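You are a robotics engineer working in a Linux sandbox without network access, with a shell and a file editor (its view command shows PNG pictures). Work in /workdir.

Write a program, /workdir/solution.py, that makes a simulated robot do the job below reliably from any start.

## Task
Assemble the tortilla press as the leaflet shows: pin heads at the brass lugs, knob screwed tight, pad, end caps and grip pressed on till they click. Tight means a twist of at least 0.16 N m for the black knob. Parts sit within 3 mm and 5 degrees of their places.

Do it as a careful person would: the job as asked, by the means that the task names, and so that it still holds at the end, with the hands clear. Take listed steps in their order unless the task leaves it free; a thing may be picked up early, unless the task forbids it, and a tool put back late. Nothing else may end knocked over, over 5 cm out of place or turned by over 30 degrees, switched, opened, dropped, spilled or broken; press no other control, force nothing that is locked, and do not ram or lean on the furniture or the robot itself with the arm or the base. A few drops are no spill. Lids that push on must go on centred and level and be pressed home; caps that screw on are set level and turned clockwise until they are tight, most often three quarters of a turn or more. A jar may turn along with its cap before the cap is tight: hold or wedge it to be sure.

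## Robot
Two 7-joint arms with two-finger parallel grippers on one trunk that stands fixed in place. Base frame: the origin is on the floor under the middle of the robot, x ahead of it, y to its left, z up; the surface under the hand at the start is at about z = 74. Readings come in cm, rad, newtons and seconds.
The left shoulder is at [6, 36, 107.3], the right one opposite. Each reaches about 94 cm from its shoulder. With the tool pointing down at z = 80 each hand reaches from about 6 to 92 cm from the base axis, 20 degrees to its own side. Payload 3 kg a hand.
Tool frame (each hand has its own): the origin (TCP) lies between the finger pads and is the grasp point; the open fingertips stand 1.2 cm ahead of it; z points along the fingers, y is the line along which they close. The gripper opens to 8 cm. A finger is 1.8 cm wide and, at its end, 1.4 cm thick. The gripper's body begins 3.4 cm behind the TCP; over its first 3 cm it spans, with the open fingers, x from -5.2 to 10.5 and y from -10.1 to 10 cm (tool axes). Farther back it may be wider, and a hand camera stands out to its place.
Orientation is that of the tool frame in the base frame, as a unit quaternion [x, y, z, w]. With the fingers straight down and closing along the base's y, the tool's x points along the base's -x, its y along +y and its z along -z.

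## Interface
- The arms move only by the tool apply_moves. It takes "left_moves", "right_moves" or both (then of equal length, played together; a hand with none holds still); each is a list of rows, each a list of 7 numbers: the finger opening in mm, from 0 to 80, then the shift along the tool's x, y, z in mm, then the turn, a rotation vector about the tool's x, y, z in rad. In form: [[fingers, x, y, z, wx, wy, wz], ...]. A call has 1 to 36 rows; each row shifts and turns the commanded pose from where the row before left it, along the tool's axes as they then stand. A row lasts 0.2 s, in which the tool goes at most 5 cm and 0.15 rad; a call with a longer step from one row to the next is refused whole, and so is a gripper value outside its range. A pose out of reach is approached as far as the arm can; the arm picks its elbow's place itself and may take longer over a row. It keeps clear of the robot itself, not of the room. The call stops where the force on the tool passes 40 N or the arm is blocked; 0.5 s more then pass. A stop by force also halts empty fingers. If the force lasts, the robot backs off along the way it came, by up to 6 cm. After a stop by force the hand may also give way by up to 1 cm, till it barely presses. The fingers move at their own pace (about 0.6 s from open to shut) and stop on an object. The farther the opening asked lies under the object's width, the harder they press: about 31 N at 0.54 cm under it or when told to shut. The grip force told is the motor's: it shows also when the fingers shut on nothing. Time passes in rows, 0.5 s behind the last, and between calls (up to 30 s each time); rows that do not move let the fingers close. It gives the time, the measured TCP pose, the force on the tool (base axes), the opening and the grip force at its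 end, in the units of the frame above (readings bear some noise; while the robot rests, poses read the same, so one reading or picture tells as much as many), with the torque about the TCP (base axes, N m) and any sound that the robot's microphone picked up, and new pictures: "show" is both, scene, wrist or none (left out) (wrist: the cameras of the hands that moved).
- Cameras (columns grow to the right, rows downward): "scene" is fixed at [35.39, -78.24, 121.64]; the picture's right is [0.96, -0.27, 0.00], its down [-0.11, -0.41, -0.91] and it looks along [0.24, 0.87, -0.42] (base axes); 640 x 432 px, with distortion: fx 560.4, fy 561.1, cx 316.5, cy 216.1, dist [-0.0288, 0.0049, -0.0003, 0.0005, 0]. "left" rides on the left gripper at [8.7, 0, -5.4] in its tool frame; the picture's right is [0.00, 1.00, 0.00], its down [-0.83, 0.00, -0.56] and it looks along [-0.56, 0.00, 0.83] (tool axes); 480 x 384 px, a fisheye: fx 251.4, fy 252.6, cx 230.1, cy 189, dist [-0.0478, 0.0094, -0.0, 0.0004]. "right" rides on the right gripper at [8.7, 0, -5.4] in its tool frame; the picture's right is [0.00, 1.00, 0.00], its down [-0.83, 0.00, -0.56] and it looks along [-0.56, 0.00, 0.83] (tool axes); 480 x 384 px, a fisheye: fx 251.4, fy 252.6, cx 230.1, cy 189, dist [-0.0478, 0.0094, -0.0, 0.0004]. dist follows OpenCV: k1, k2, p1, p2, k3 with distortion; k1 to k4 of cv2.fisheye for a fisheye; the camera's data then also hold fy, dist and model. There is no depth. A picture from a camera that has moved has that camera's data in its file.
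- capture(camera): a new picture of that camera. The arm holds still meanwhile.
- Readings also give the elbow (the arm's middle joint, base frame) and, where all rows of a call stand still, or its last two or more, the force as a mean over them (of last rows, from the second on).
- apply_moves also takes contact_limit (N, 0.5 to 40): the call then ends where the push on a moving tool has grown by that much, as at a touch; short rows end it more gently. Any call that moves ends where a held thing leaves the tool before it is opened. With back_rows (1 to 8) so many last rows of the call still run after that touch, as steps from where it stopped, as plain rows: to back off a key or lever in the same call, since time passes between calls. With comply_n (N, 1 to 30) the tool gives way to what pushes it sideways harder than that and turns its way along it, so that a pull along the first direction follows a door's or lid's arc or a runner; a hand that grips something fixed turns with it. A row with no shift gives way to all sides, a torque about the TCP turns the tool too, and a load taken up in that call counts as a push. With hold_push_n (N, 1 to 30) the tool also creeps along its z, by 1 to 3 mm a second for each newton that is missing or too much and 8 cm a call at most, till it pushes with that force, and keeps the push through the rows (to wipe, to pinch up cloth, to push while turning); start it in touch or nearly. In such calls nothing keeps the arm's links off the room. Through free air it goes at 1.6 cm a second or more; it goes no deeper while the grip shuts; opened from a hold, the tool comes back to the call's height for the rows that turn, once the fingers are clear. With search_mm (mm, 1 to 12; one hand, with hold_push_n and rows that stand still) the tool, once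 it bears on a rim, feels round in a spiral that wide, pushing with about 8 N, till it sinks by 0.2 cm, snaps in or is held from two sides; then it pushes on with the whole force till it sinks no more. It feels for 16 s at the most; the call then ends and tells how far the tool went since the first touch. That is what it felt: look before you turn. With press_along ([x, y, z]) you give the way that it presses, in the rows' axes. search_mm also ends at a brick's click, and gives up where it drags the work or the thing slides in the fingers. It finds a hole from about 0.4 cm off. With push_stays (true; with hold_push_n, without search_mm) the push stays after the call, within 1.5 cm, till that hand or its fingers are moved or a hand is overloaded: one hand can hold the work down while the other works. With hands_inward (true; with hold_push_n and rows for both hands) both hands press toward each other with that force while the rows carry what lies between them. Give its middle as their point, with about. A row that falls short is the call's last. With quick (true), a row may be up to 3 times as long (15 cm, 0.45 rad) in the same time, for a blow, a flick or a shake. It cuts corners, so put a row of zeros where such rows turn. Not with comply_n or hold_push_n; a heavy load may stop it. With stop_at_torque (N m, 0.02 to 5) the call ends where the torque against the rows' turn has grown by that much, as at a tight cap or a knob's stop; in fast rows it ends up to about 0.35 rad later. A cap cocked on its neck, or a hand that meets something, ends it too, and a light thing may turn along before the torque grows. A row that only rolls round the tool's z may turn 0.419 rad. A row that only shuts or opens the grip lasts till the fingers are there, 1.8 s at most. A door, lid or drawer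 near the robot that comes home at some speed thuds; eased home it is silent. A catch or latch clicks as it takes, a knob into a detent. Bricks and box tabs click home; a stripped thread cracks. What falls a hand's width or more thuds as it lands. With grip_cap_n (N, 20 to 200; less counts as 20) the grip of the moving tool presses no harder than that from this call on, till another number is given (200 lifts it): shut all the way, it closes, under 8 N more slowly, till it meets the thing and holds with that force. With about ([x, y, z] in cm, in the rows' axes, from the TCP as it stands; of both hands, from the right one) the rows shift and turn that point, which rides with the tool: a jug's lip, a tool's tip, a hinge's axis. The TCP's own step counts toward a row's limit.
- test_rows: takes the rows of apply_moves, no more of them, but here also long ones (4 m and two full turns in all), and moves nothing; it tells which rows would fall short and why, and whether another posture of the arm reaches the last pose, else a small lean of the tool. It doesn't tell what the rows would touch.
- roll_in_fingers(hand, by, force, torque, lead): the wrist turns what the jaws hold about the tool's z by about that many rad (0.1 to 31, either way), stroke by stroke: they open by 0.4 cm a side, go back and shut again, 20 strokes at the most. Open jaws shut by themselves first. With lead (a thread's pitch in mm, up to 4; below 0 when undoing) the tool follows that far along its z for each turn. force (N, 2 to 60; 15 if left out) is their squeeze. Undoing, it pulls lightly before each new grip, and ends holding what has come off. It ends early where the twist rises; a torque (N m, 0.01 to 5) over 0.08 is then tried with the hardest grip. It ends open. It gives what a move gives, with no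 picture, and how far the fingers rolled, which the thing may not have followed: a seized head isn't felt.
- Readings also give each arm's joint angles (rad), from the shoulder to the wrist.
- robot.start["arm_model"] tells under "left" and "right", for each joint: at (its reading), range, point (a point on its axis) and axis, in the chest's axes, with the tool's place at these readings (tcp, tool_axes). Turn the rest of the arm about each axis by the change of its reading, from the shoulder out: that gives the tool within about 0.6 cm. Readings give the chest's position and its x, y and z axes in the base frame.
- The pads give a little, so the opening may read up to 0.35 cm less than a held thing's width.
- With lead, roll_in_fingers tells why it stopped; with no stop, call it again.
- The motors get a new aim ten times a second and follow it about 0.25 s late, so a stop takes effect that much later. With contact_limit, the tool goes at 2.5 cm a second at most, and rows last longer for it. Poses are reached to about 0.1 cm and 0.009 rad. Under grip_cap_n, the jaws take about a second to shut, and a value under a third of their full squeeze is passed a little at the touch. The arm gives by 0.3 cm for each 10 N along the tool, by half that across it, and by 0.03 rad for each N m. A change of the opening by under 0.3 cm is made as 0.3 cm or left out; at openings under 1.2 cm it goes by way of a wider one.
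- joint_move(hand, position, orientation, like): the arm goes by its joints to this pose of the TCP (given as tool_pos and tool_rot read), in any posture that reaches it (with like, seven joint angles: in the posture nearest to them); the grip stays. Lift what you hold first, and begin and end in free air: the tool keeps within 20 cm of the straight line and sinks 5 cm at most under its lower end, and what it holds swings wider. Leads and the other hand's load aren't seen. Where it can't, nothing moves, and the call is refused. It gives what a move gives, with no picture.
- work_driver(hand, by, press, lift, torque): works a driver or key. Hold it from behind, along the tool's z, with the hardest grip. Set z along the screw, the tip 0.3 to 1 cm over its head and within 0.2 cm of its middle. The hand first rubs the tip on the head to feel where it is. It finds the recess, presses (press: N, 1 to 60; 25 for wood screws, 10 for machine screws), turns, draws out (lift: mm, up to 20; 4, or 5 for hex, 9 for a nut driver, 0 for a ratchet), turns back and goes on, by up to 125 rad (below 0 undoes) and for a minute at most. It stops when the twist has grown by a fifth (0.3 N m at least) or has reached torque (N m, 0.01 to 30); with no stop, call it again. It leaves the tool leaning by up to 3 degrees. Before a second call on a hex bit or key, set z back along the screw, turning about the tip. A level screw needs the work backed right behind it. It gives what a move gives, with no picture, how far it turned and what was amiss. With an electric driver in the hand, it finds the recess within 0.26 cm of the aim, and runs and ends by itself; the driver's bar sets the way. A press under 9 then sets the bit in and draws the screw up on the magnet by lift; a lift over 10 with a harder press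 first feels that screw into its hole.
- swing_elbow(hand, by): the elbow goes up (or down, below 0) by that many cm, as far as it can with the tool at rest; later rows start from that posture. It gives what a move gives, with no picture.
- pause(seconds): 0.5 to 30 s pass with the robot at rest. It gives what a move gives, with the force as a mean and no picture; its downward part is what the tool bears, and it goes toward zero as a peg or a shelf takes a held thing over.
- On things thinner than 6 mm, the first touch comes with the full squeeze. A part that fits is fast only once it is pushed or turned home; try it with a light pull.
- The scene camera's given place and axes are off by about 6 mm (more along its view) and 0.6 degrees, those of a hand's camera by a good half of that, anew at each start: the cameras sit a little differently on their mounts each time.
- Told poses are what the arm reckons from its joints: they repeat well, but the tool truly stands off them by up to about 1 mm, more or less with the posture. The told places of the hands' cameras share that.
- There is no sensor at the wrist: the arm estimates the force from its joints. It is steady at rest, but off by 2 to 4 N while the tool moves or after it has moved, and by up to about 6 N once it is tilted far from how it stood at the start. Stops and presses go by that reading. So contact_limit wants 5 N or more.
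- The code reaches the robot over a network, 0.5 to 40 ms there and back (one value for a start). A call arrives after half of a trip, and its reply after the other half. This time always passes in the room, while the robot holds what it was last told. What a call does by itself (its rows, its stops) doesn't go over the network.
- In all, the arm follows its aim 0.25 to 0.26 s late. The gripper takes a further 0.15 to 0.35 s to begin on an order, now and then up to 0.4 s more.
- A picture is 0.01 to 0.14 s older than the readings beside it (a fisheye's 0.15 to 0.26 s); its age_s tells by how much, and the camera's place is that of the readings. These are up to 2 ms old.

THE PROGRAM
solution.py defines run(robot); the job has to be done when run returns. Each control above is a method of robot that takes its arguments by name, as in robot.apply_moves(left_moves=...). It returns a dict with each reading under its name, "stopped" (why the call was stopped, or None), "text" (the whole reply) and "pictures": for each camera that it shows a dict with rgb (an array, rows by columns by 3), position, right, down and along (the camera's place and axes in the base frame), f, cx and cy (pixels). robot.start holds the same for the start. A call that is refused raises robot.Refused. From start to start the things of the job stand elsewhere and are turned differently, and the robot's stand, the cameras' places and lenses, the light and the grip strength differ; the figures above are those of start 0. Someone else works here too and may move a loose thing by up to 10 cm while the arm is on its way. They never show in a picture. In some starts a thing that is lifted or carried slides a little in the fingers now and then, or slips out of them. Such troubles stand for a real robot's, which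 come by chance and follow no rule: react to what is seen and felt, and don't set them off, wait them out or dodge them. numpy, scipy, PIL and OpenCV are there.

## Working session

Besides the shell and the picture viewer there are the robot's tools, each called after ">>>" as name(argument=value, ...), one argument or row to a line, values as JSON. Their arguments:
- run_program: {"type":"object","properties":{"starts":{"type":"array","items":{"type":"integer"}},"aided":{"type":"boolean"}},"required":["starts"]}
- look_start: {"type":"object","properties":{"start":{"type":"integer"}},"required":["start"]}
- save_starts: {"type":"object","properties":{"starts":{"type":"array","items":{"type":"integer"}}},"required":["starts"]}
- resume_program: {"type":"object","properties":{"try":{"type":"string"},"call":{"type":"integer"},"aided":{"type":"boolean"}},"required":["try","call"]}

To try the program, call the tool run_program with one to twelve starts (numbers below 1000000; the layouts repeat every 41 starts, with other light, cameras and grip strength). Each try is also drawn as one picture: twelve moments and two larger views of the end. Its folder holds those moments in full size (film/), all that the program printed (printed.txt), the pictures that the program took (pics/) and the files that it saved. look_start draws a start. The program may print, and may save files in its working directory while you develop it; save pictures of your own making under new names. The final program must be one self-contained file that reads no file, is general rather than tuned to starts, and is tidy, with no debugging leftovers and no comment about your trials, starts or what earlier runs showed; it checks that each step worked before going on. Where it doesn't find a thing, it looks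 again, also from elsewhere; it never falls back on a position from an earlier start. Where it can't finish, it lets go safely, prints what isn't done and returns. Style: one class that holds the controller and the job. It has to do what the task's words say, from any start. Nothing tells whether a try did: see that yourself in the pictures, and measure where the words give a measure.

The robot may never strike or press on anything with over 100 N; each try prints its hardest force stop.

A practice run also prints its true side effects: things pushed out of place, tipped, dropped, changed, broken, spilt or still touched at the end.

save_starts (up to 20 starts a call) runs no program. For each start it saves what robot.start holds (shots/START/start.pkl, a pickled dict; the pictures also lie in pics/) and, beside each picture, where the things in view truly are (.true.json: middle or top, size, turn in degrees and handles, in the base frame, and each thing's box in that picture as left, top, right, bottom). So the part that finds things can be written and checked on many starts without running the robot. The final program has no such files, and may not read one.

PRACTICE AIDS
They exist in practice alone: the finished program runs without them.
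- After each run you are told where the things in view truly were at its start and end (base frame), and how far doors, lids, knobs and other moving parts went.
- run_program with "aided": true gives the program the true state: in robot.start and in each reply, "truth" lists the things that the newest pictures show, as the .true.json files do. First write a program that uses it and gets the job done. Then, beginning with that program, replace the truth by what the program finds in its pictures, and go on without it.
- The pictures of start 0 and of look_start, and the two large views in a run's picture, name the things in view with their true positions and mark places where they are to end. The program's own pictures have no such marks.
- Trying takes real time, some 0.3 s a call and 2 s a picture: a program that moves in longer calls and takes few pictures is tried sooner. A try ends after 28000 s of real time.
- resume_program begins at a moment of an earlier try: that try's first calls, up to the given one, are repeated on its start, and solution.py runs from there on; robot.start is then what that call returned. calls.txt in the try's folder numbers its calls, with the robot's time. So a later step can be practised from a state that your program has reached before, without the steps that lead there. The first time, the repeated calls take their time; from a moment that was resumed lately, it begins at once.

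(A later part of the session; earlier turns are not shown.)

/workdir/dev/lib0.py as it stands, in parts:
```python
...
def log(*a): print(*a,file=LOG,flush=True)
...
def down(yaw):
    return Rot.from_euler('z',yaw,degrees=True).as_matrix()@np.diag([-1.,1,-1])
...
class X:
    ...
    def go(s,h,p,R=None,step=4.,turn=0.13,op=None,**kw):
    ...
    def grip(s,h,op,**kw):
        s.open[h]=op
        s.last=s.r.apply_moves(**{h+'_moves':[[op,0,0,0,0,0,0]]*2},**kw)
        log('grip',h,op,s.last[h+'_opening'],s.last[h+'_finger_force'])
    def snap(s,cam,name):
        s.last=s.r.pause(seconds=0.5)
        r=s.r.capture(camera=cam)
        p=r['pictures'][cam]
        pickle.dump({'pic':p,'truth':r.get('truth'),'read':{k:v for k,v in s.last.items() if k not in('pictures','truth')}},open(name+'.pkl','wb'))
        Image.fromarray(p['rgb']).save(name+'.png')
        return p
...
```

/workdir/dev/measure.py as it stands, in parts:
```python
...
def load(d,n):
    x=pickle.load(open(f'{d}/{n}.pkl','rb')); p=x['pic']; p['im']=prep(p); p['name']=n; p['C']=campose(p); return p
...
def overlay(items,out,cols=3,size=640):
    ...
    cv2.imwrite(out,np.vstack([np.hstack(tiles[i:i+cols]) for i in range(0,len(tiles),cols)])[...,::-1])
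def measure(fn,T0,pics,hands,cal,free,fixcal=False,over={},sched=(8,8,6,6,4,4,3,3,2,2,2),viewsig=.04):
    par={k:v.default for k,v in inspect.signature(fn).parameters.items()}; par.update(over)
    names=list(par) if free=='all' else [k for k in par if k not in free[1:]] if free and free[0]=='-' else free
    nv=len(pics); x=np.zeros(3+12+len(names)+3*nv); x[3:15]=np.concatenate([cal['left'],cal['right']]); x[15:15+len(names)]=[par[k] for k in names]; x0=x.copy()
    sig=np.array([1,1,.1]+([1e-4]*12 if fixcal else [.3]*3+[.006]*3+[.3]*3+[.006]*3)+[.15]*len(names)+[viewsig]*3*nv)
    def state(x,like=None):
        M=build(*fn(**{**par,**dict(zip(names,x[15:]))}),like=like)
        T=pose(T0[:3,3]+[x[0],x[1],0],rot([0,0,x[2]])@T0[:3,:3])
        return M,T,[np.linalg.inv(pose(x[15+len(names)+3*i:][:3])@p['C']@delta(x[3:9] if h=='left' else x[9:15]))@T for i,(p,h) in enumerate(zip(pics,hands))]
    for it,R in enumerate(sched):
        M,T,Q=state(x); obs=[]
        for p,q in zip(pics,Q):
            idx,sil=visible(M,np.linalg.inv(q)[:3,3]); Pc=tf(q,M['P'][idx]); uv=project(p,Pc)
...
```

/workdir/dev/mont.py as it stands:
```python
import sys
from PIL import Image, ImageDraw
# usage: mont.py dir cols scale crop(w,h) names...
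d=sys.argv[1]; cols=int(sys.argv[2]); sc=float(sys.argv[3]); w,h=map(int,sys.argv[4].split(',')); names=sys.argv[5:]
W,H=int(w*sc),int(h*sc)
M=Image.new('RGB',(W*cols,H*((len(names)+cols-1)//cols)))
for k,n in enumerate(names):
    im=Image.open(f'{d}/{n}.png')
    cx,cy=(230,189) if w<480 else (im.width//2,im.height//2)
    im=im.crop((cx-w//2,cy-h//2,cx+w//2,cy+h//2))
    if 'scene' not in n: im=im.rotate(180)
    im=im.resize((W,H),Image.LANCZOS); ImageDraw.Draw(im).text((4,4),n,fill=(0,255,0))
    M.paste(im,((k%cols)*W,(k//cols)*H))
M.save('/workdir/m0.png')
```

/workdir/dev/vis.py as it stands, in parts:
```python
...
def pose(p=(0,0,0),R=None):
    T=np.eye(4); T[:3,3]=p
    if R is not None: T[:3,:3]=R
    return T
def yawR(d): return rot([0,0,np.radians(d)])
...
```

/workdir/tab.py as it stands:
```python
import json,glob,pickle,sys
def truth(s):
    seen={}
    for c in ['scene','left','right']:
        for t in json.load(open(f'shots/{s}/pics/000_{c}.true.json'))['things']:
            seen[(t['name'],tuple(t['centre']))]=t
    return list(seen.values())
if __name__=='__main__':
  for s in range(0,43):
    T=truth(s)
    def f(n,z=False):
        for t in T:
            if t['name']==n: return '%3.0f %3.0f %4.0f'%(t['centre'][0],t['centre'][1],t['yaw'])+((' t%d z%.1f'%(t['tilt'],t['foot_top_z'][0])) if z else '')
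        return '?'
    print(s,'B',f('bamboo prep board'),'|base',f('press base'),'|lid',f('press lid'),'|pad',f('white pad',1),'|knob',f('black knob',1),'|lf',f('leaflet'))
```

View /workdir/m0.png

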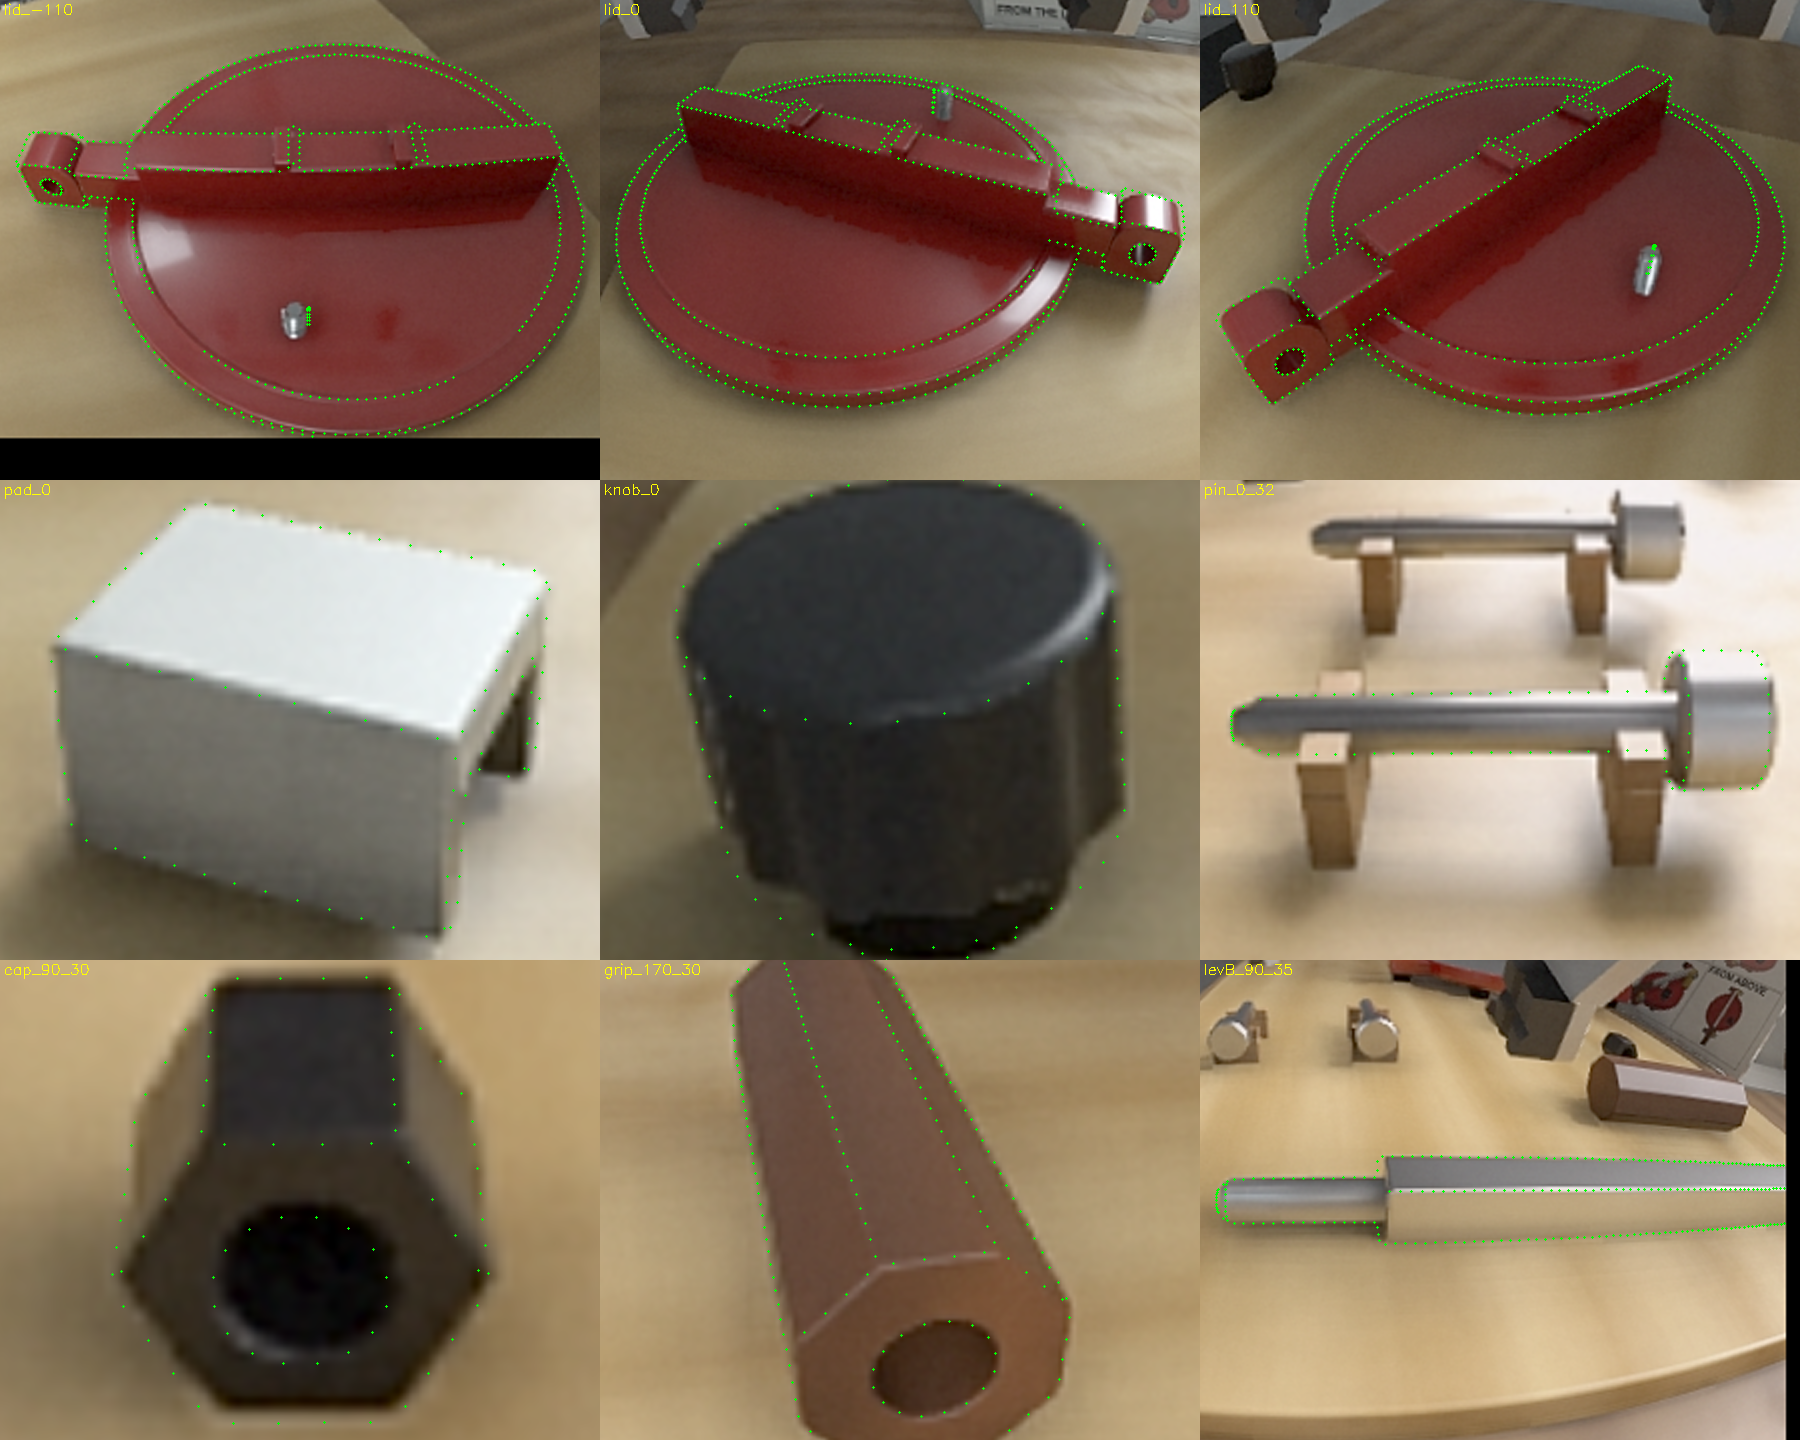

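```bash
cd /workdir/dev; sed -i 's/def measure(fn,T0,pics,hands,cal,free,fixcal=False,/def measure(fn,T0,pics,hands,cal,free,fixcal=False,zfree=False,/; s/x=np.zeros(3+12+len(names)+3\*nv)/x=np.zeros(3+12+len(names)+3*nv+1)/; s/\[viewsig\]\*3\*nv)/[viewsig]*3*nv+[.3 if zfree else 1e-4])/; s/T0\[:3,3\]+\[x\[0\],x\[1\],0\]/T0[:3,3]+[x[0],x[1],x[-1]]/' measure.py
cat > m3.py <<'E'
from measure import *
d='/workdir/runs/007_start32'
cal={'left':np.zeros(6),'right':np.zeros(6)}
G=lambda pat: [load(d,os.path.basename(f)[:-4]) for f in sorted(glob.glob(d+'/'+pat+'.pkl'))]
pics=G('[LR]*')
S=(6,5,4,3,3,2,2,2,2)
cal,it=measure(shapes.base,pose([59.4,-4.7,75.4],yawR(176)),pics,['left' if p['name'][0]=='L' else 'right' for p in pics],cal,['-','zt','R','z1'],over=dict(z1=2.35,z2=2.4,z0=1.2,gi=.86,gis=.86,wb=.8))
show=[]
def m(fn,T,pat,h,pick,**k):
    pics=G(pat); _,it=measure(fn,T,pics,[h]*len(pics),cal,k.pop('free','all'),True,**k); show.extend(it[i] for i in pick)
ov=dict(z1=.8,z2=1.,R2=7.4,x0=-7.2,x1=7.1,zr=2.75,zh=1.45,wt=.78,ra=-2.25,rb=1.35,rw=.2,sx=-2,sy=-5,sz=2.0)
m(shapes.lid,pose([53.19,30.11,75.35],yawR(66.75)),'lid_*','left',(0,2,5),sched=S,over=ov,zfree=True,free=['-','zh'])
d='/workdir/runs/006_start0'
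pics=G('tall_*')+G('short_*')+G('base_*')
cal={'left':np.zeros(6),'right':np.zeros(6)}
cal,it=measure(shapes.base,pose([70.8,3.6,75.4],yawR(183)),pics,['left' if '-' in p['name'] or 'base' in p['name'] else 'right' for p in pics],cal,['-','zt','R','z1'],over=dict(z1=2.35,z2=2.4,z0=1.2,gi=.86,gis=.86,wb=.8))
m(shapes.lid,pose([69.6,34,75.4],yawR(217))@pose([1.5,0,0]),'lid_*','left',(0,1,3),sched=S,over=ov,zfree=True,free=['-','zh'])
m(shapes.pad,pose([50.3,15.8,75.4],yawR(-45)),'pad_*','left',(),zfree=True,free=['-','h'])
m(shapes.pin,pose([53.3,-16.1-2.35,77.0],yawR(91)),'pin_*','right',(),zfree=True)
m(shapes.cap,pose([74.8,-15.1,76.2],yawR(-90)),'cap_*','right',(),zfree=True)
m(shapes.lever,pose([66.6,-30.2,76.2],yawR(1)),'lev*','right',(),zfree=True)
overlay(show,'/workdir/m0.png',size=640)
E
python3 m3.py
```

```text
base pos [59.35 -4.67 75.4 ] dyaw 0.25 med res 0.27 viewshift 0.044
 cal [-0.196  0.062  0.467 -0.003  0.006  0.005 -0.164  0.088  0.029 -0.003
  0.002  0.005]
  z0=1.22, Rp=8.23, z2=2.40, xt=10.44, xs=10.43, w=1.19, gi=0.86, go=2.14, zs=3.87, rh=0.43, zb=2.13, wb=0.74, zk=5.76, ws=1.18, gis=0.86, gos=2.14
lid pos [53.21 30.12 75.28] dyaw -0.05 med res 0.27 viewshift 0.042
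  R=8.49, z1=0.77, z2=0.92, R2=7.49, x0=-7.05, x1=7.01, w=0.80, zr=2.75, xh=-10.46, hw=1.08, wt=0.80, zn=2.18, zn0=0.96?, ra=-2.36, rb=1.34, rw=0.22, zz=3.05, sx=-2.04, sy=-5.21, sr=0.28, sz=2.07?, rh=0.43, hh=1.06
base pos [70.87  3.53 75.4 ] dyaw 0.19 med res 0.31 viewshift 0.025
 cal [-0.001 -0.465  0.041 -0.005 -0.004  0.     0.012 -0.258 -0.093 -0.011
  0.005 -0.003]
  z0=1.27, Rp=8.23, z2=2.46, xt=10.41, xs=10.41, w=1.20, gi=0.85, go=2.12, zs=3.92, rh=0.44, zb=2.20, wb=0.74?, zk=5.79?, ws=1.18, gis=0.87, gos=2.13
lid pos [68.58 33.02 75.41] dyaw -0.21 med res 0.36 viewshift 0.040
  R=8.43, z1=0.82, z2=0.95?, R2=7.44, x0=-7.14?, x1=6.98, w=0.81, zr=2.72, xh=-10.37?, hw=1.01?, wt=0.78, zn=2.18?, zn0=0.97?, ra=-2.28, rb=1.36, rw=0.26, zz=3.06?, sx=-1.99, sy=-5.19, sr=0.32, sz=2.04?, rh=0.40?, hh=1.03?
pad pos [50.41 15.72 75.36] dyaw -0.21 med res 0.42 viewshift 0.015
  l=1.50, w=1.14, wi=0.85, hi=1.26
pin pos [ 53.48 -18.45  77.05] dyaw 0.23 med res 0.67 viewshift 0.018
  R=0.87, h=1.17, r=0.34, l=5.83, tl=0.51?, tr=0.14
cap pos [ 75.12 -15.11  76.31] dyaw 1.07 med res 0.37 viewshift 0.032
  a=0.80, l=0.90, rh=0.35?
lever pos [ 66.74 -30.11  76.25] dyaw -0.29 med res 0.29 viewshift 0.017
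  a=0.77, x1=11.30?, x0=-7.33?, xe=-11.37?, r=0.55, xh=10.40?, rh=0.45, tl=0.31?, tr=0.24?
```

View /workdir/m0.png

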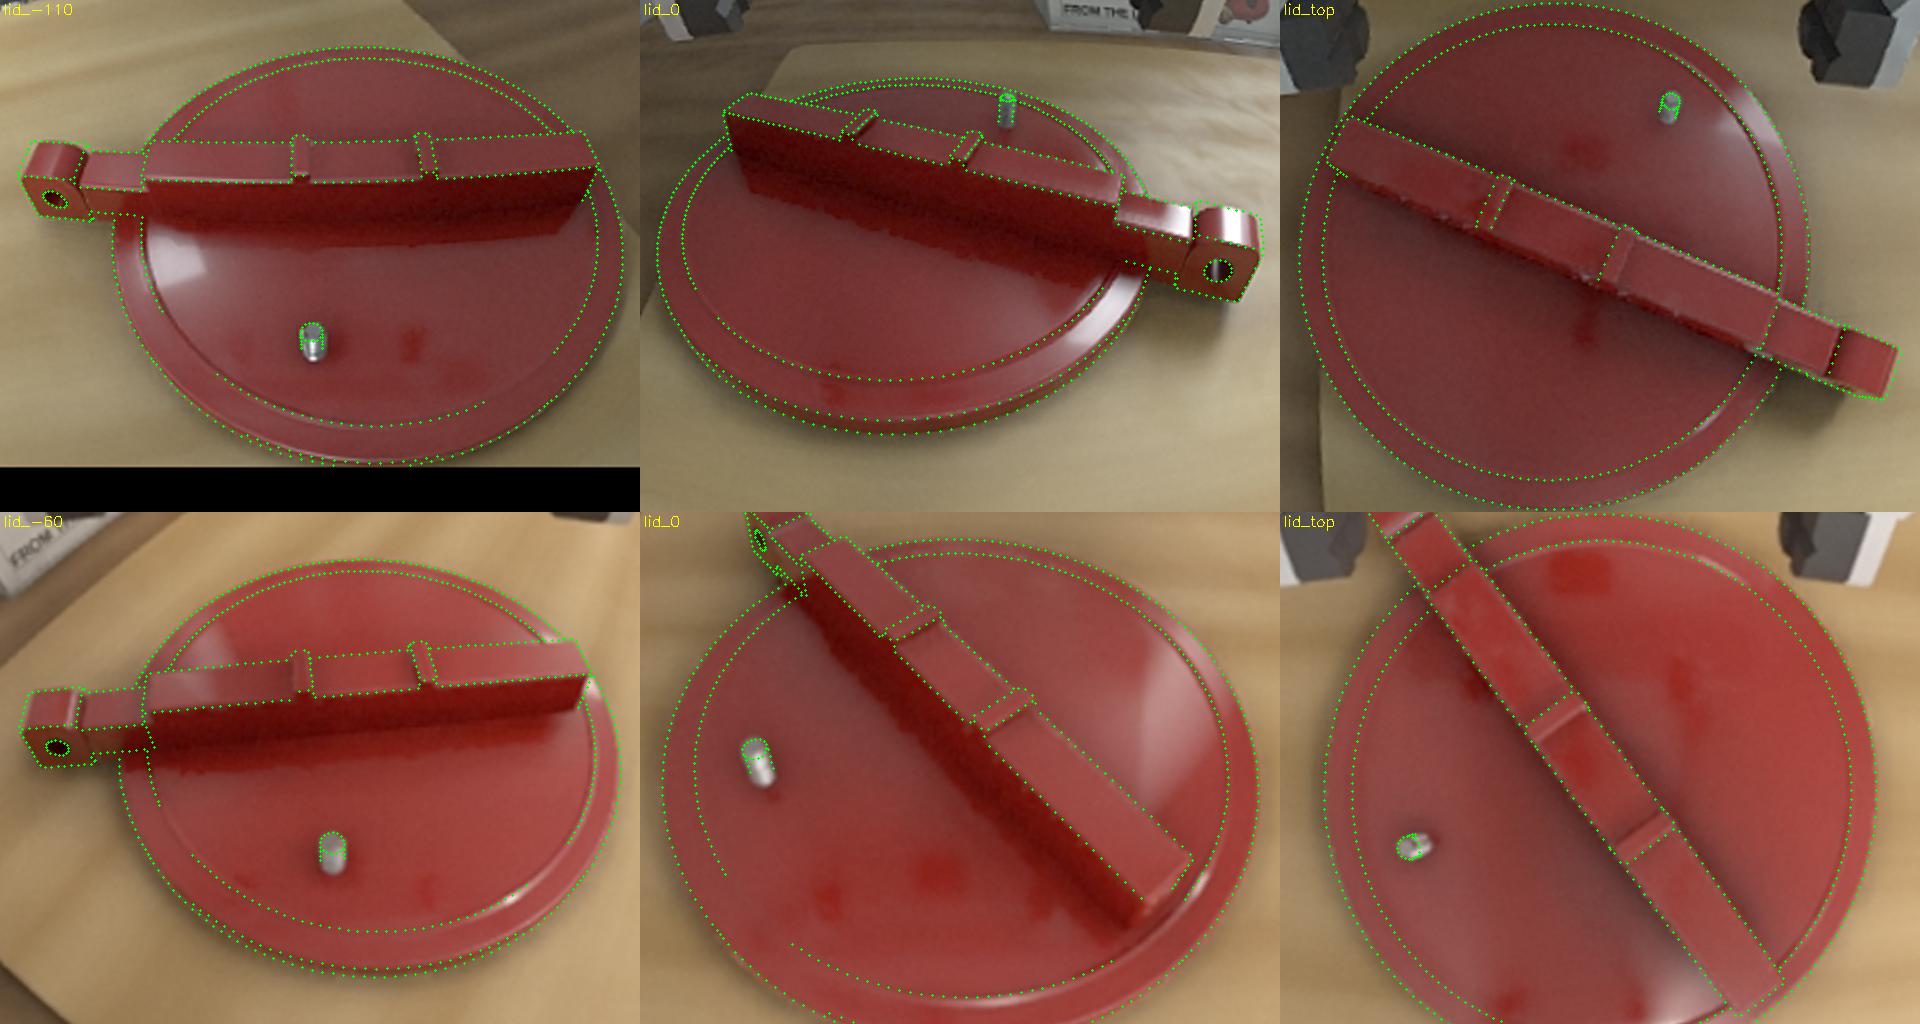

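```bash
cd /workdir
cat dev/lib0.py > solution.py; cat >> solution.py <<'E'
def run(robot):
    x=X(robot)
    def T(n,k=0):
        r=robot.capture(camera='scene'); t=[t for t in r['truth'] if t['name']==n]
        if not t: t=[t for t in robot.start['truth'] if t['name']==n]; log('old truth',n)
        t=t[k]; log('truth',n,t['centre'],t['yaw'],t['tilt']); return np.array(t['centre']),t['yaw']+90
    def F(h,tag):
        x.last=robot.pause(seconds=0.5); log('   ',tag,x.last[h+'_tool_pos'],'F',x.last[h+'_contact_force'],'T',x.last[h+'_ft_torque'])
    B,by=T('press base'); ex=Rot.from_euler('z',by,degrees=True).as_matrix()[:,0]
    h='right'
    x.go('left',[45,30,105])
    p=B+ex*10.4; p[2]=81.0
    x.go(h,p+[0,0,8],down(by)); x.go(h,p,step=2); F(h,'before'); x.grip(h,0); F(h,'gripped'); log(x.last['text'])
    for k in range(3):
        x.go(h,x.pose(h)[0]+[0,0,0.4],step=.2); F(h,'lift')
    x.snap('scene','s1'); T('press base')
    x.go(h,p,step=.3); F(h,'down')
    x.go(h,p-ex*4,step=.4); F(h,'drag'); T('press base')
    x.go(h,p,step=.4); F(h,'drag back'); T('press base')
    for a in (15,30,45,60):
        Rz=Rot.from_euler('z',a,degrees=True).as_matrix()
        q=B+Rz@ex*10.4+[0,0,0]; q[2]=81.
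        x.go(h,q,down(by+a),step=.5); F(h,'turn'); T('press base')
    x.go(h,q+[-3,8,0],step=.5); F(h,'side'); T('press base')
    x.grip(h,80); x.go(h,x.pose(h)[0]+[0,0,12]); T('press base')
    # does a call start from the commanded or the measured pose?
    for k in range(5):
        x.last=robot.apply_moves(right_moves=[[80,0,0,0,0,0,0]]); log(x.last['right_tool_pos'],x.last['right_tool_rot'])
    for k in range(8):
        x.last=robot.apply_moves(right_moves=[[80,0.3,0,0,0,0,0]]); log(x.last['right_tool_pos'],x.last['right_tool_rot'])
E
```

```text
(no output)
```

>>> run_program(
  starts=[38],
  aided=true,
)

```text
start 38: the program ran to its end; ended at 54 s after 55 calls; force stops 6, the hardest at 40 N; side effects: none; picture: runs/008_start38/film.png
truly, at the start (base frame, cm): press base middle [58.7, -6.3, 79.3], turned -89.0 degrees; press lid middle [63.6, 22.1, 76.9], turned 60.0 degrees; press lever middle [57.7, -41.8, 76.2], turned -89.0 degrees; steel pin middle [44.5, -27.8, 77.0], turned -179.0 degrees; steel pin middle [51.0, -27.7, 77.0], turned -179.0 degrees; white pad middle [43.8, -2.9, 76.3], turned 119.0 degrees; black knob middle [42.4, 27.3, 76.8], turned 28.0 degrees; wooden grip middle [64.4, -34.8, 76.7], turned -89.0 degrees; black end cap middle [59.9, -21.4, 76.2], turned 90.0 degrees; black end cap middle [66.0, -26.8, 76.2], turned 90.0 degrees; bamboo prep board middle [56.7, -6.4, 75.5], turned -89.0 degrees
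truly, at the end (base frame, cm): press base middle [57.0, 0.2, 79.3], turned -19.0 degrees; press lid middle [63.6, 22.1, 76.9], turned 60.0 degrees; press lever middle [57.7, -41.8, 76.2], turned -89.0 degrees; steel pin middle [44.6, -27.8, 77.0], turned -179.0 degrees; steel pin middle [51.1, -27.7, 77.0], turned -179.0 degrees; white pad middle [43.7, -2.7, 76.3], turned 115.0 degrees; black knob middle [42.4, 27.4, 76.8], turned 28.0 degrees; wooden grip middle [64.4, -34.7, 76.7], turned -89.0 degrees; black end cap middle [59.9, -21.4, 76.2], turned 91.0 degrees; black end cap middle [66.0, -26.8, 76.2], turned 91.0 degrees; bamboo prep board middle [56.8, -6.1, 75.5], turned -89.0 degrees; leaflet middle [89.9, -12.5, 87.3], turned -88.0 degrees
```

```bash
cd /workdir; grep -v -e '^left' -e chest -e '^go' runs/008*/log.txt
```

```text
truth press base [58.7, -6.3, 79.3] -89.0 0
    before [69.12, -6.09, 80.95] F [-1.2, -0.2, -1.5] T [0.12, 0.06, -0.1]
grip right 0 4.3 26.3
    gripped [69.14, -6.16, 80.94] F [1.2, -1.0, -0.2] T [0.16, 0.18, 0.03]
clock: 9.8
right_tool_pos: [69.14, -6.16, 80.94]
right_tool_rot: [-0.009, 1.0, 0.001, 0.0]
right_contact_force: [1.2, -1.0, -0.2]
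right_mean force: [1.08, -0.73, -0.17]
right_ft_torque: [0.16, 0.18, 0.03]
right_opening: 4.3
right_finger_force: 26.2
right_joint angles: [0.319, 0.803, 0.145, 1.573, -0.148, 0.775, 0.508]
right_elbow: [32.61, -25.99, 123.39]
    lift [69.08, -6.09, 81.13] F [1.1, -1.1, -6.6] T [0.05, -0.11, -0.01]
    lift [69.02, -6.11, 81.45] F [-2.4, -0.7, -7.4] T [0.02, -0.14, -0.04]
    lift [69.07, -6.11, 81.87] F [-3.1, -2.4, -7.4] T [0.2, -0.28, -0.01]
truth press base [58.8, -6.2, 79.8] -89.0 2
    down [69.27, -6.16, 81.21] F [3.0, -0.4, -5.5] T [0.06, 0.25, -0.11]
    drag [64.95, -6.21, 81.02] F [-0.3, 1.7, -0.4] T [-0.57, -0.57, -0.1]
truth press base [54.5, -6.4, 79.3] -89.0 0
stopped stopped in row 3 (right hand): the force on the tool passed its limit at 40 N (the readings are from after the stop); the commanded pose is now the measured one
    drag back [65.05, -6.26, 81.03] F [-2.8, -4.2, 3.5] T [0.5, 1.3, 0.77]
truth press base [54.6, -6.5, 79.3] -88.0 0
stopped stopped in row 10 (right hand): the force on the tool passed its limit at 40 N (the readings are from after the stop); the commanded pose is now the measured one
    turn [68.52, -3.57, 81.0] F [0.0, 0.1, -1.2] T [0.19, -0.01, -0.02]
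truth press base [58.5, -6.3, 79.3] -75.0 0
    turn [67.46, -1.0, 81.05] F [-1.0, -2.0, -6.7] T [0.69, -0.88, 0.04]
truth press base [58.5, -6.3, 79.3] -59.0 0
stopped stopped in row 5 (right hand): the force on the tool passed its limit at 40 N (the readings are from after the stop); the commanded pose is now the measured one
    turn [66.63, 0.29, 81.03] F [-1.5, -0.8, 3.3] T [0.19, 0.92, 0.21]
truth press base [58.6, -6.3, 79.3] -50.0 0
    turn [63.84, 2.71, 81.02] F [3.7, -0.4, -8.0] T [1.1, -0.31, -0.09]
truth press base [58.8, -6.3, 79.3] -29.0 0
    side [60.72, 10.69, 80.79] F [1.6, -6.4, -2.8] T [0.06, 0.02, 0.13]
truth press base [57.0, 0.2, 79.3] -19.0 0
grip right 80 8.0 0.1
truth press base [57.0, 0.2, 79.3] -19.0 0
[60.67, 10.89, 92.96] [-0.507, 0.862, -0.001, 0.0]
[60.67, 10.89, 92.96] [-0.507, 0.862, -0.001, 0.0]
[60.67, 10.89, 92.97] [-0.507, 0.862, -0.001, 0.0]
[60.67, 10.89, 92.96] [-0.507, 0.862, -0.001, 0.0]
[60.67, 10.89, 92.96] [-0.507, 0.862, -0.001, 0.0]
[60.67, 10.89, 92.96] [-0.507, 0.862, -0.001, 0.0]
[60.67, 10.89, 92.96] [-0.507, 0.862, -0.001, 0.0]
[60.67, 10.89, 92.96] [-0.507, 0.862, -0.001, 0.0]
[60.67, 10.77, 92.99] [-0.507, 0.862, -0.001, 0.0]
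[60.66, 10.76, 92.96] [-0.507, 0.862, -0.001, 0.0]
[60.66, 10.76, 92.96] [-0.507, 0.862, -0.001, 0.0]
[60.58, 10.69, 92.99] [-0.507, 0.862, -0.002, 0.0]
[60.6, 10.71, 92.95] [-0.507, 0.862, -0.001, 0.0]
```

```bash
cd /workdir
cat > dev/lib1.py <<'E'
import numpy as np, pickle, json, re
from scipy.spatial.transform import Rotation as Rot
from PIL import Image
LOG=open('log.txt','w')
def log(*a): print(*a,file=LOG,flush=True)
def rot(v): return Rot.from_rotvec(v).as_matrix()
def yawR(d): return rot([0,0,np.radians(d)])
def down(yaw): return yawR(yaw)@np.diag([-1.,1,-1])
class X:
    def __init__(s,robot):
        s.r=robot; s.last=robot.start; s.open={h:(80 if robot.start[h+'_finger_force']<5 and robot.start[h+'_opening']>7.9 else 0 if robot.start[h+'_finger_force']>5 else robot.start[h+'_opening']*10) for h in('left','right')}
        s.cmd={h:s.pose(h) for h in('left','right')}
    def pose(s,h):
        return np.array(s.last[h+'_tool_pos']),Rot.from_quat(s.last[h+'_tool_rot']).as_matrix()
    def note(s):
        for l in s.last['text'].split('\n'):
            if not re.match(r'(left_|right_|clock|chest|left joints|right joints)',l): log('    >>',l)
    def call(s,h,rows,**kw):
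        s.last=s.r.apply_moves(**{h+'_moves':rows},**kw); s.note()
    def go(s,h,p,R=None,step=4.,turn=0.13,op=None,tag=None,**kw):
        p=np.array(p,float); p0,R0=s.cmd[h]
        if R is None: R=R0
        if op is not None: s.open[h]=op
        rv=Rot.from_matrix(R0.T@R).as_rotvec()
        n=int(max(1,np.ceil(np.linalg.norm(p-p0)/step),np.ceil(np.linalg.norm(rv)/turn)))
        rows=[[float(v) for v in [s.open[h],*((R0@rot(rv*i/n)).T@(p-p0)/n*10),*(rv/n)]] for i in range(n)]
        s.cmd[h]=(p,R)
        for i in range(0,len(rows),36):
            s.call(h,rows[i:i+36],**kw)
            if s.last['stopped']: s.cmd[h]=s.pose(h); break
        q,Q=s.pose(h)
        if tag or np.linalg.norm(q-p)>.25: log('go',tag,h,np.round(p,2),'err',np.round(q-p,2),round(Rot.from_matrix(R.T@Q).magnitude(),4),'F',s.last[h+'_contact_force'],'open',s.last[h+'_opening'])
        return s.last
    def up(s,h,z): s.go(h,[*s.cmd[h][0][:2],z])
    def over(s,h,p,R,z=88,op=None):
        if s.cmd[h][0][2]<z: s.up(h,z)
        s.go(h,[p[0],p[1],z],R,op=op); s.go(h,p,R,step=2)
    def grip(s,h,op,**kw):
        s.open[h]=op
        s.call(h,[[op,0,0,0,0,0,0]]*3,**kw)
        log('grip',h,op,s.last[h+'_opening'],s.last[h+'_finger_force'],'F',s.last[h+'_contact_force'])
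    def snap(s,cam,name):
        s.last=s.r.pause(seconds=0.5)
        r=s.r.capture(camera=cam); p=r['pictures'][cam]
        pickle.dump({'pic':p,'truth':r.get('truth'),'read':{k:v for k,v in s.last.items() if k not in('pictures','truth')}},open(name+'.pkl','wb'))
        Image.fromarray(p['rgb']).save(name+'.png')
        s.truth=r.get('truth')
    def T(s,n,near=None,fresh=None):
        t=[t for t in (s.truth if fresh else s.r.start['truth']) if t['name']==n]
        if not t: log('not seen',n); return None,None
        t=t[0] if near is None else min(t,key=lambda t:np.linalg.norm(np.array(t['centre'])-near))
        log('truth',n,t['centre'],t['yaw'],t['tilt']); return np.array(t['centre']),t['yaw']+90
E
cat dev/lib1.py > solution.py; cat >> solution.py <<'E'
def run(robot):
    x=X(robot); L,R='left','right'
    B,by=x.T('press base'); B[2]=75.4; RB=yawR(by); b=lambda *v: B+RB@np.array(v)
    x.go(R,[45,-40,100])
    # lid
    c,ly=x.T('press lid'); c=c+yawR(ly)@[1.5,0,0]; c[2]=75.4
    g=c+yawR(ly)@[-0.6,0,2.35]
    x.over(L,g,down(ly+180),op=40); x.grip(L,0); x.up(L,86); x.snap(L,'lid_held'); x.T('press lid',fresh=1); log(x.last['left_contact_force'],x.last['left_ft_torque'])
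    x.go(L,b(-.6,0,10.6),down(by+180)); x.go(L,b(-.6,0,2.4+2.35+3),step=2); x.snap(L,'lid_pre'); x.T('press lid',fresh=1)
    for z in (2,1,.3,0,-.15): x.go(L,b(-.6,0,2.4+2.35+z),step=.3,tag='lid')
    x.grip(L,40); x.up(L,90); x.snap(L,'lid_done'); x.T('press lid',fresh=1); x.T('press base',fresh=1); log(b(-1.5,0,0))
    x.go(L,[45,30,100],down(0))
    # pin
    c,py=x.T('steel pin'); py+=180; g=c+yawR(py)@[-3.45+1.1-.95,0,0]
    x.over(R,g,down(py),op=36); x.grip(R,0); x.up(R,85); x.snap(R,'pin_held'); x.T('steel pin',near=x.pose(R)[0],fresh=1)
    x.over(R,b(-10.42,-2.14-5.8-.95-.6,3.87),down(by+90),z=85); x.snap(R,'pin_pre'); x.T('steel pin',near=x.pose(R)[0],fresh=1)
    for d in (5.3,4.5,3.7,2.8,2,1,.3,0,-.15): x.go(R,b(-10.42,-2.14-.95-d,3.87),step=.25,tag='pin %s'%d,contact_limit=15)
    x.grip(R,36); x.up(R,88); x.snap(R,'pin_done'); x.T('steel pin',near=x.pose(R)[0],fresh=1); log(b(-10.42,-2.14-1.1+3.45,3.87)); x.T('press lid',fresh=1)
    # cap
    c,cy=x.T('black end cap'); cy=cy-90
    g=c+[0,0,.55]+yawR(cy)@[.2,0,0]
    x.over(R,g,down(cy+180),op=36); x.grip(R,0); x.up(R,85); x.snap(R,'cap_held'); x.T('black end cap',near=x.pose(R)[0],fresh=1); log(x.pose(R)[0])
    x.over(R,b(-10.42,3.66+1.1+.5,3.87+.55),down(by-90),z=86); x.snap(R,'cap_pre'); x.T('black end cap',near=x.pose(R)[0],fresh=1)
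    for d in (.3,.6,.9,1.2,1.45):
        x.go(R,b(-10.42,3.66+1.1-d,3.87+.55),step=.15,tag='cap %s'%d,contact_limit=15)
        x.snap(R,'cap_%s'%d); x.T('black end cap',near=x.pose(R)[0],fresh=1); x.T('steel pin',near=x.pose(R)[0],fresh=1)
    x.grip(R,36); x.up(R,88); x.snap(R,'cap_done'); x.T('black end cap',near=x.pose(R)[0],fresh=1); x.T('steel pin',near=x.pose(R)[0],fresh=1)
E
```

```text
(no output)
```

>>> run_program(
  starts=[38],
  aided=true,
)

```text
start 38: the program ran to its end; ended at 90 s after 74 calls; force stops 0; side effects: none; picture: runs/009_start38/film.png
truly, at the start (base frame, cm): press base middle [58.7, -6.3, 79.3], turned -89.0 degrees; press lid middle [63.6, 22.1, 76.9], turned 60.0 degrees; press lever middle [57.7, -41.8, 76.2], turned -89.0 degrees; steel pin middle [44.5, -27.8, 77.0], turned -179.0 degrees; steel pin middle [51.0, -27.7, 77.0], turned -179.0 degrees; white pad middle [43.8, -2.9, 76.3], turned 119.0 degrees; black knob middle [42.4, 27.3, 76.8], turned 28.0 degrees; wooden grip middle [64.4, -34.8, 76.7], turned -89.0 degrees; black end cap middle [59.9, -21.4, 76.2], turned 90.0 degrees; black end cap middle [66.0, -26.8, 76.2], turned 90.0 degrees; bamboo prep board middle [56.7, -6.4, 75.5], turned -89.0 degrees
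truly, at the end (base frame, cm): press base middle [58.7, -6.3, 79.3], turned -89.0 degrees; press lid middle [57.9, 20.4, 76.9], turned 61.0 degrees; press lever middle [57.7, -41.8, 76.2], turned -89.0 degrees; steel pin middle [48.3, -6.5, 79.1], turned 179.0 degrees; steel pin middle [51.0, -27.7, 77.0], turned -179.0 degrees; white pad middle [43.8, -2.9, 76.3], turned 119.0 degrees; black knob middle [42.4, 27.3, 76.8], turned 28.0 degrees; wooden grip middle [64.4, -34.8, 76.7], turned -89.0 degrees; black end cap middle [48.4, -3.2, 79.1], turned -1.0 degrees; black end cap middle [66.0, -26.8, 76.2], turned 90.0 degrees; bamboo prep board middle [56.7, -6.4, 75.5], turned -89.0 degrees; leaflet middle [89.9, -12.5, 87.3], turned -88.0 degrees
```

```bash
cd /workdir; cat runs/009*/log.txt; python3 - <<'E'
from PIL import Image
import glob
d=glob.glob('/workdir/runs/009*')[0]
N=['lid_held','lid_pre','pin_held','pin_pre','cap_held','cap_pre','cap_1.45','cap_done']
W=Image.new('RGB',(1920,768))
for k,n in enumerate(N): W.paste(Image.open(f'{d}/{n}.png').rotate(180),((k%4)*480,(k//4)*384))
W.save('/workdir/m0.png')
E
```

```text
truth press base [58.7, -6.3, 79.3] -89.0 0
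truth press lid [63.6, 22.1, 76.9] 60.0 0
grip left 0 0.0 20.7 F [0.0, 0.5, -0.2]
truth press lid [57.9, 20.4, 76.9] 61.0 0
[-0.6, 1.0, -0.3] [-0.1, -0.17, -0.11]
truth press lid [57.9, 20.4, 76.9] 61.0 0
go lid left [58.1  -6.31 82.15] err [-0.06 -0.03  0.04] 0.0025 F [-0.4, 1.2, 0.9] open 0.0
go lid left [58.1  -6.31 81.15] err [-0.06 -0.01  0.04] 0.0025 F [-0.8, 0.3, 0.3] open 0.0
go lid left [58.1  -6.31 80.45] err [-0.07 -0.03  0.  ] 0.0025 F [-0.8, -1.0, 0.7] open 0.0
go lid left [58.1  -6.31 80.15] err [-0.07 -0.01  0.02] 0.0025 F [0.4, 0.5, -0.9] open 0.0
go lid left [58.1  -6.31 80.  ] err [-0.05 -0.03  0.03] 0.0025 F [0.1, 0.0, -1.0] open 0.0
grip left 40 4.0 0.1 F [0.0, 0.0, -0.9]
truth press lid [57.9, 20.4, 76.9] 61.0 0
truth press base [58.7, -6.3, 79.3] -89.0 0
[57.20022846 -6.32617861 75.4       ]
truth steel pin [44.5, -27.8, 77.0] -179.0 90
grip right 0 1.68 26.1 F [-1.1, -0.3, -0.2]
truth steel pin [44.5, -27.8, 84.9] -180.0 90
truth steel pin [48.3, -12.7, 79.2] 180.0 90
go pin 5.3 right [ 48.43 -14.87  79.27] err [-0.03 -0.03  0.04] 0.0034 F [-0.7, -0.2, -1.5] open 1.68
go pin 4.5 right [ 48.41 -14.07  79.27] err [-0.04 -0.12  0.04] 0.0044 F [1.1, 0.0, -1.3] open 1.68
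go pin 3.7 right [ 48.4  -13.27  79.27] err [-0.03 -0.09  0.02] 0.0021 F [-0.3, 0.1, -0.5] open 1.68
go pin 2.8 right [ 48.38 -12.37  79.27] err [-0.   -0.06  0.01] 0.0021 F [0.4, 0.6, -0.4] open 1.68
go pin 2 right [ 48.37 -11.57  79.27] err [-0.04 -0.05  0.03] 0.0021 F [0.9, -1.0, 0.2] open 1.68
go pin 1 right [ 48.35 -10.57  79.27] err [-0.04 -0.03  0.04] 0.0021 F [2.5, -1.0, -1.0] open 1.68
go pin 0.3 right [48.34 -9.87 79.27] err [-0.03 -0.07  0.09] 0.0021 F [1.2, -0.8, -1.5] open 1.68
go pin 0 right [48.34 -9.57 79.27] err [-0.02 -0.16  0.06] 0.0044 F [1.6, -3.5, -0.7] open 1.68
go pin -0.15 right [48.33 -9.42 79.27] err [-0.05 -0.23  0.04] 0.0039 F [1.2, -3.6, 0.6] open 1.68
grip right 36 3.58 0.0 F [0.0, 0.7, -0.5]
truth steel pin [48.3, -6.3, 79.1] -179.0 90
[48.27792201 -6.27188606 79.27      ]
truth press lid [57.9, 20.4, 76.9] 61.0 0
truth black end cap [59.9, -21.4, 76.2] 90.0 90
grip right 0 1.76 26.1 F [-1.0, -0.6, -0.8]
truth black end cap [59.8, -21.3, 84.4] 154.0 90
[ 59.78 -21.19  85.06]
go None right [48.19 -1.22 86.  ] err [0.22 0.17 0.  ] 0.0149 F [0.2, -0.3, -1.1] open 1.76
go None right [48.19 -1.22 79.82] err [ 0.25  0.24 -0.01] 0.0148 F [-0.1, 0.1, 0.5] open 1.76
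truth black end cap [48.4, -1.2, 79.2] 139.0 90
go cap 0.3 right [48.2  -2.02 79.82] err [0.2  0.18 0.04] 0.0148 F [0.0, -0.5, -0.6] open 1.76
truth black end cap [48.4, -2.0, 79.2] 136.0 90
truth steel pin [48.3, -6.3, 79.1] -179.0 90
go cap 0.6 right [48.21 -2.32 79.82] err [0.15 0.19 0.05] 0.0148 F [-0.4, 0.1, -0.9] open 1.76
truth black end cap [48.4, -2.3, 79.2] 134.0 90
truth steel pin [48.3, -6.3, 79.1] 180.0 90
go cap 0.9 right [48.21 -2.62 79.82] err [0.18 0.23 0.05] 0.0148 F [-0.9, -1.0, -1.2] open 1.76
truth black end cap [48.4, -2.5, 79.2] 132.0 90
truth steel pin [48.3, -6.5, 79.2] -179.0 89
go cap 1.2 right [48.22 -2.92 79.82] err [0.14 0.19 0.04] 0.0148 F [0.3, -0.5, -1.1] open 1.76
truth black end cap [48.4, -2.9, 79.2] 130.0 90
truth steel pin [48.3, -6.5, 79.2] -179.0 90
go cap 1.45 right [48.22 -3.17 79.82] err [0.14 0.2  0.02] 0.0148 F [1.0, 0.6, 0.0] open 1.76
truth black end cap [48.4, -3.1, 79.2] 129.0 90
truth steel pin [48.3, -6.5, 79.2] -179.0 90
grip right 36 3.55 0.0 F [1.0, 0.6, 0.2]
go None right [48.22 -3.17 88.  ] err [0.19 0.13 0.12] 0.0149 F [-1.1, 0.4, -1.9] open 3.55
truth black end cap [48.4, -3.2, 79.1] -1.0 90
truth steel pin [48.3, -6.5, 79.1] 179.0 90
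```

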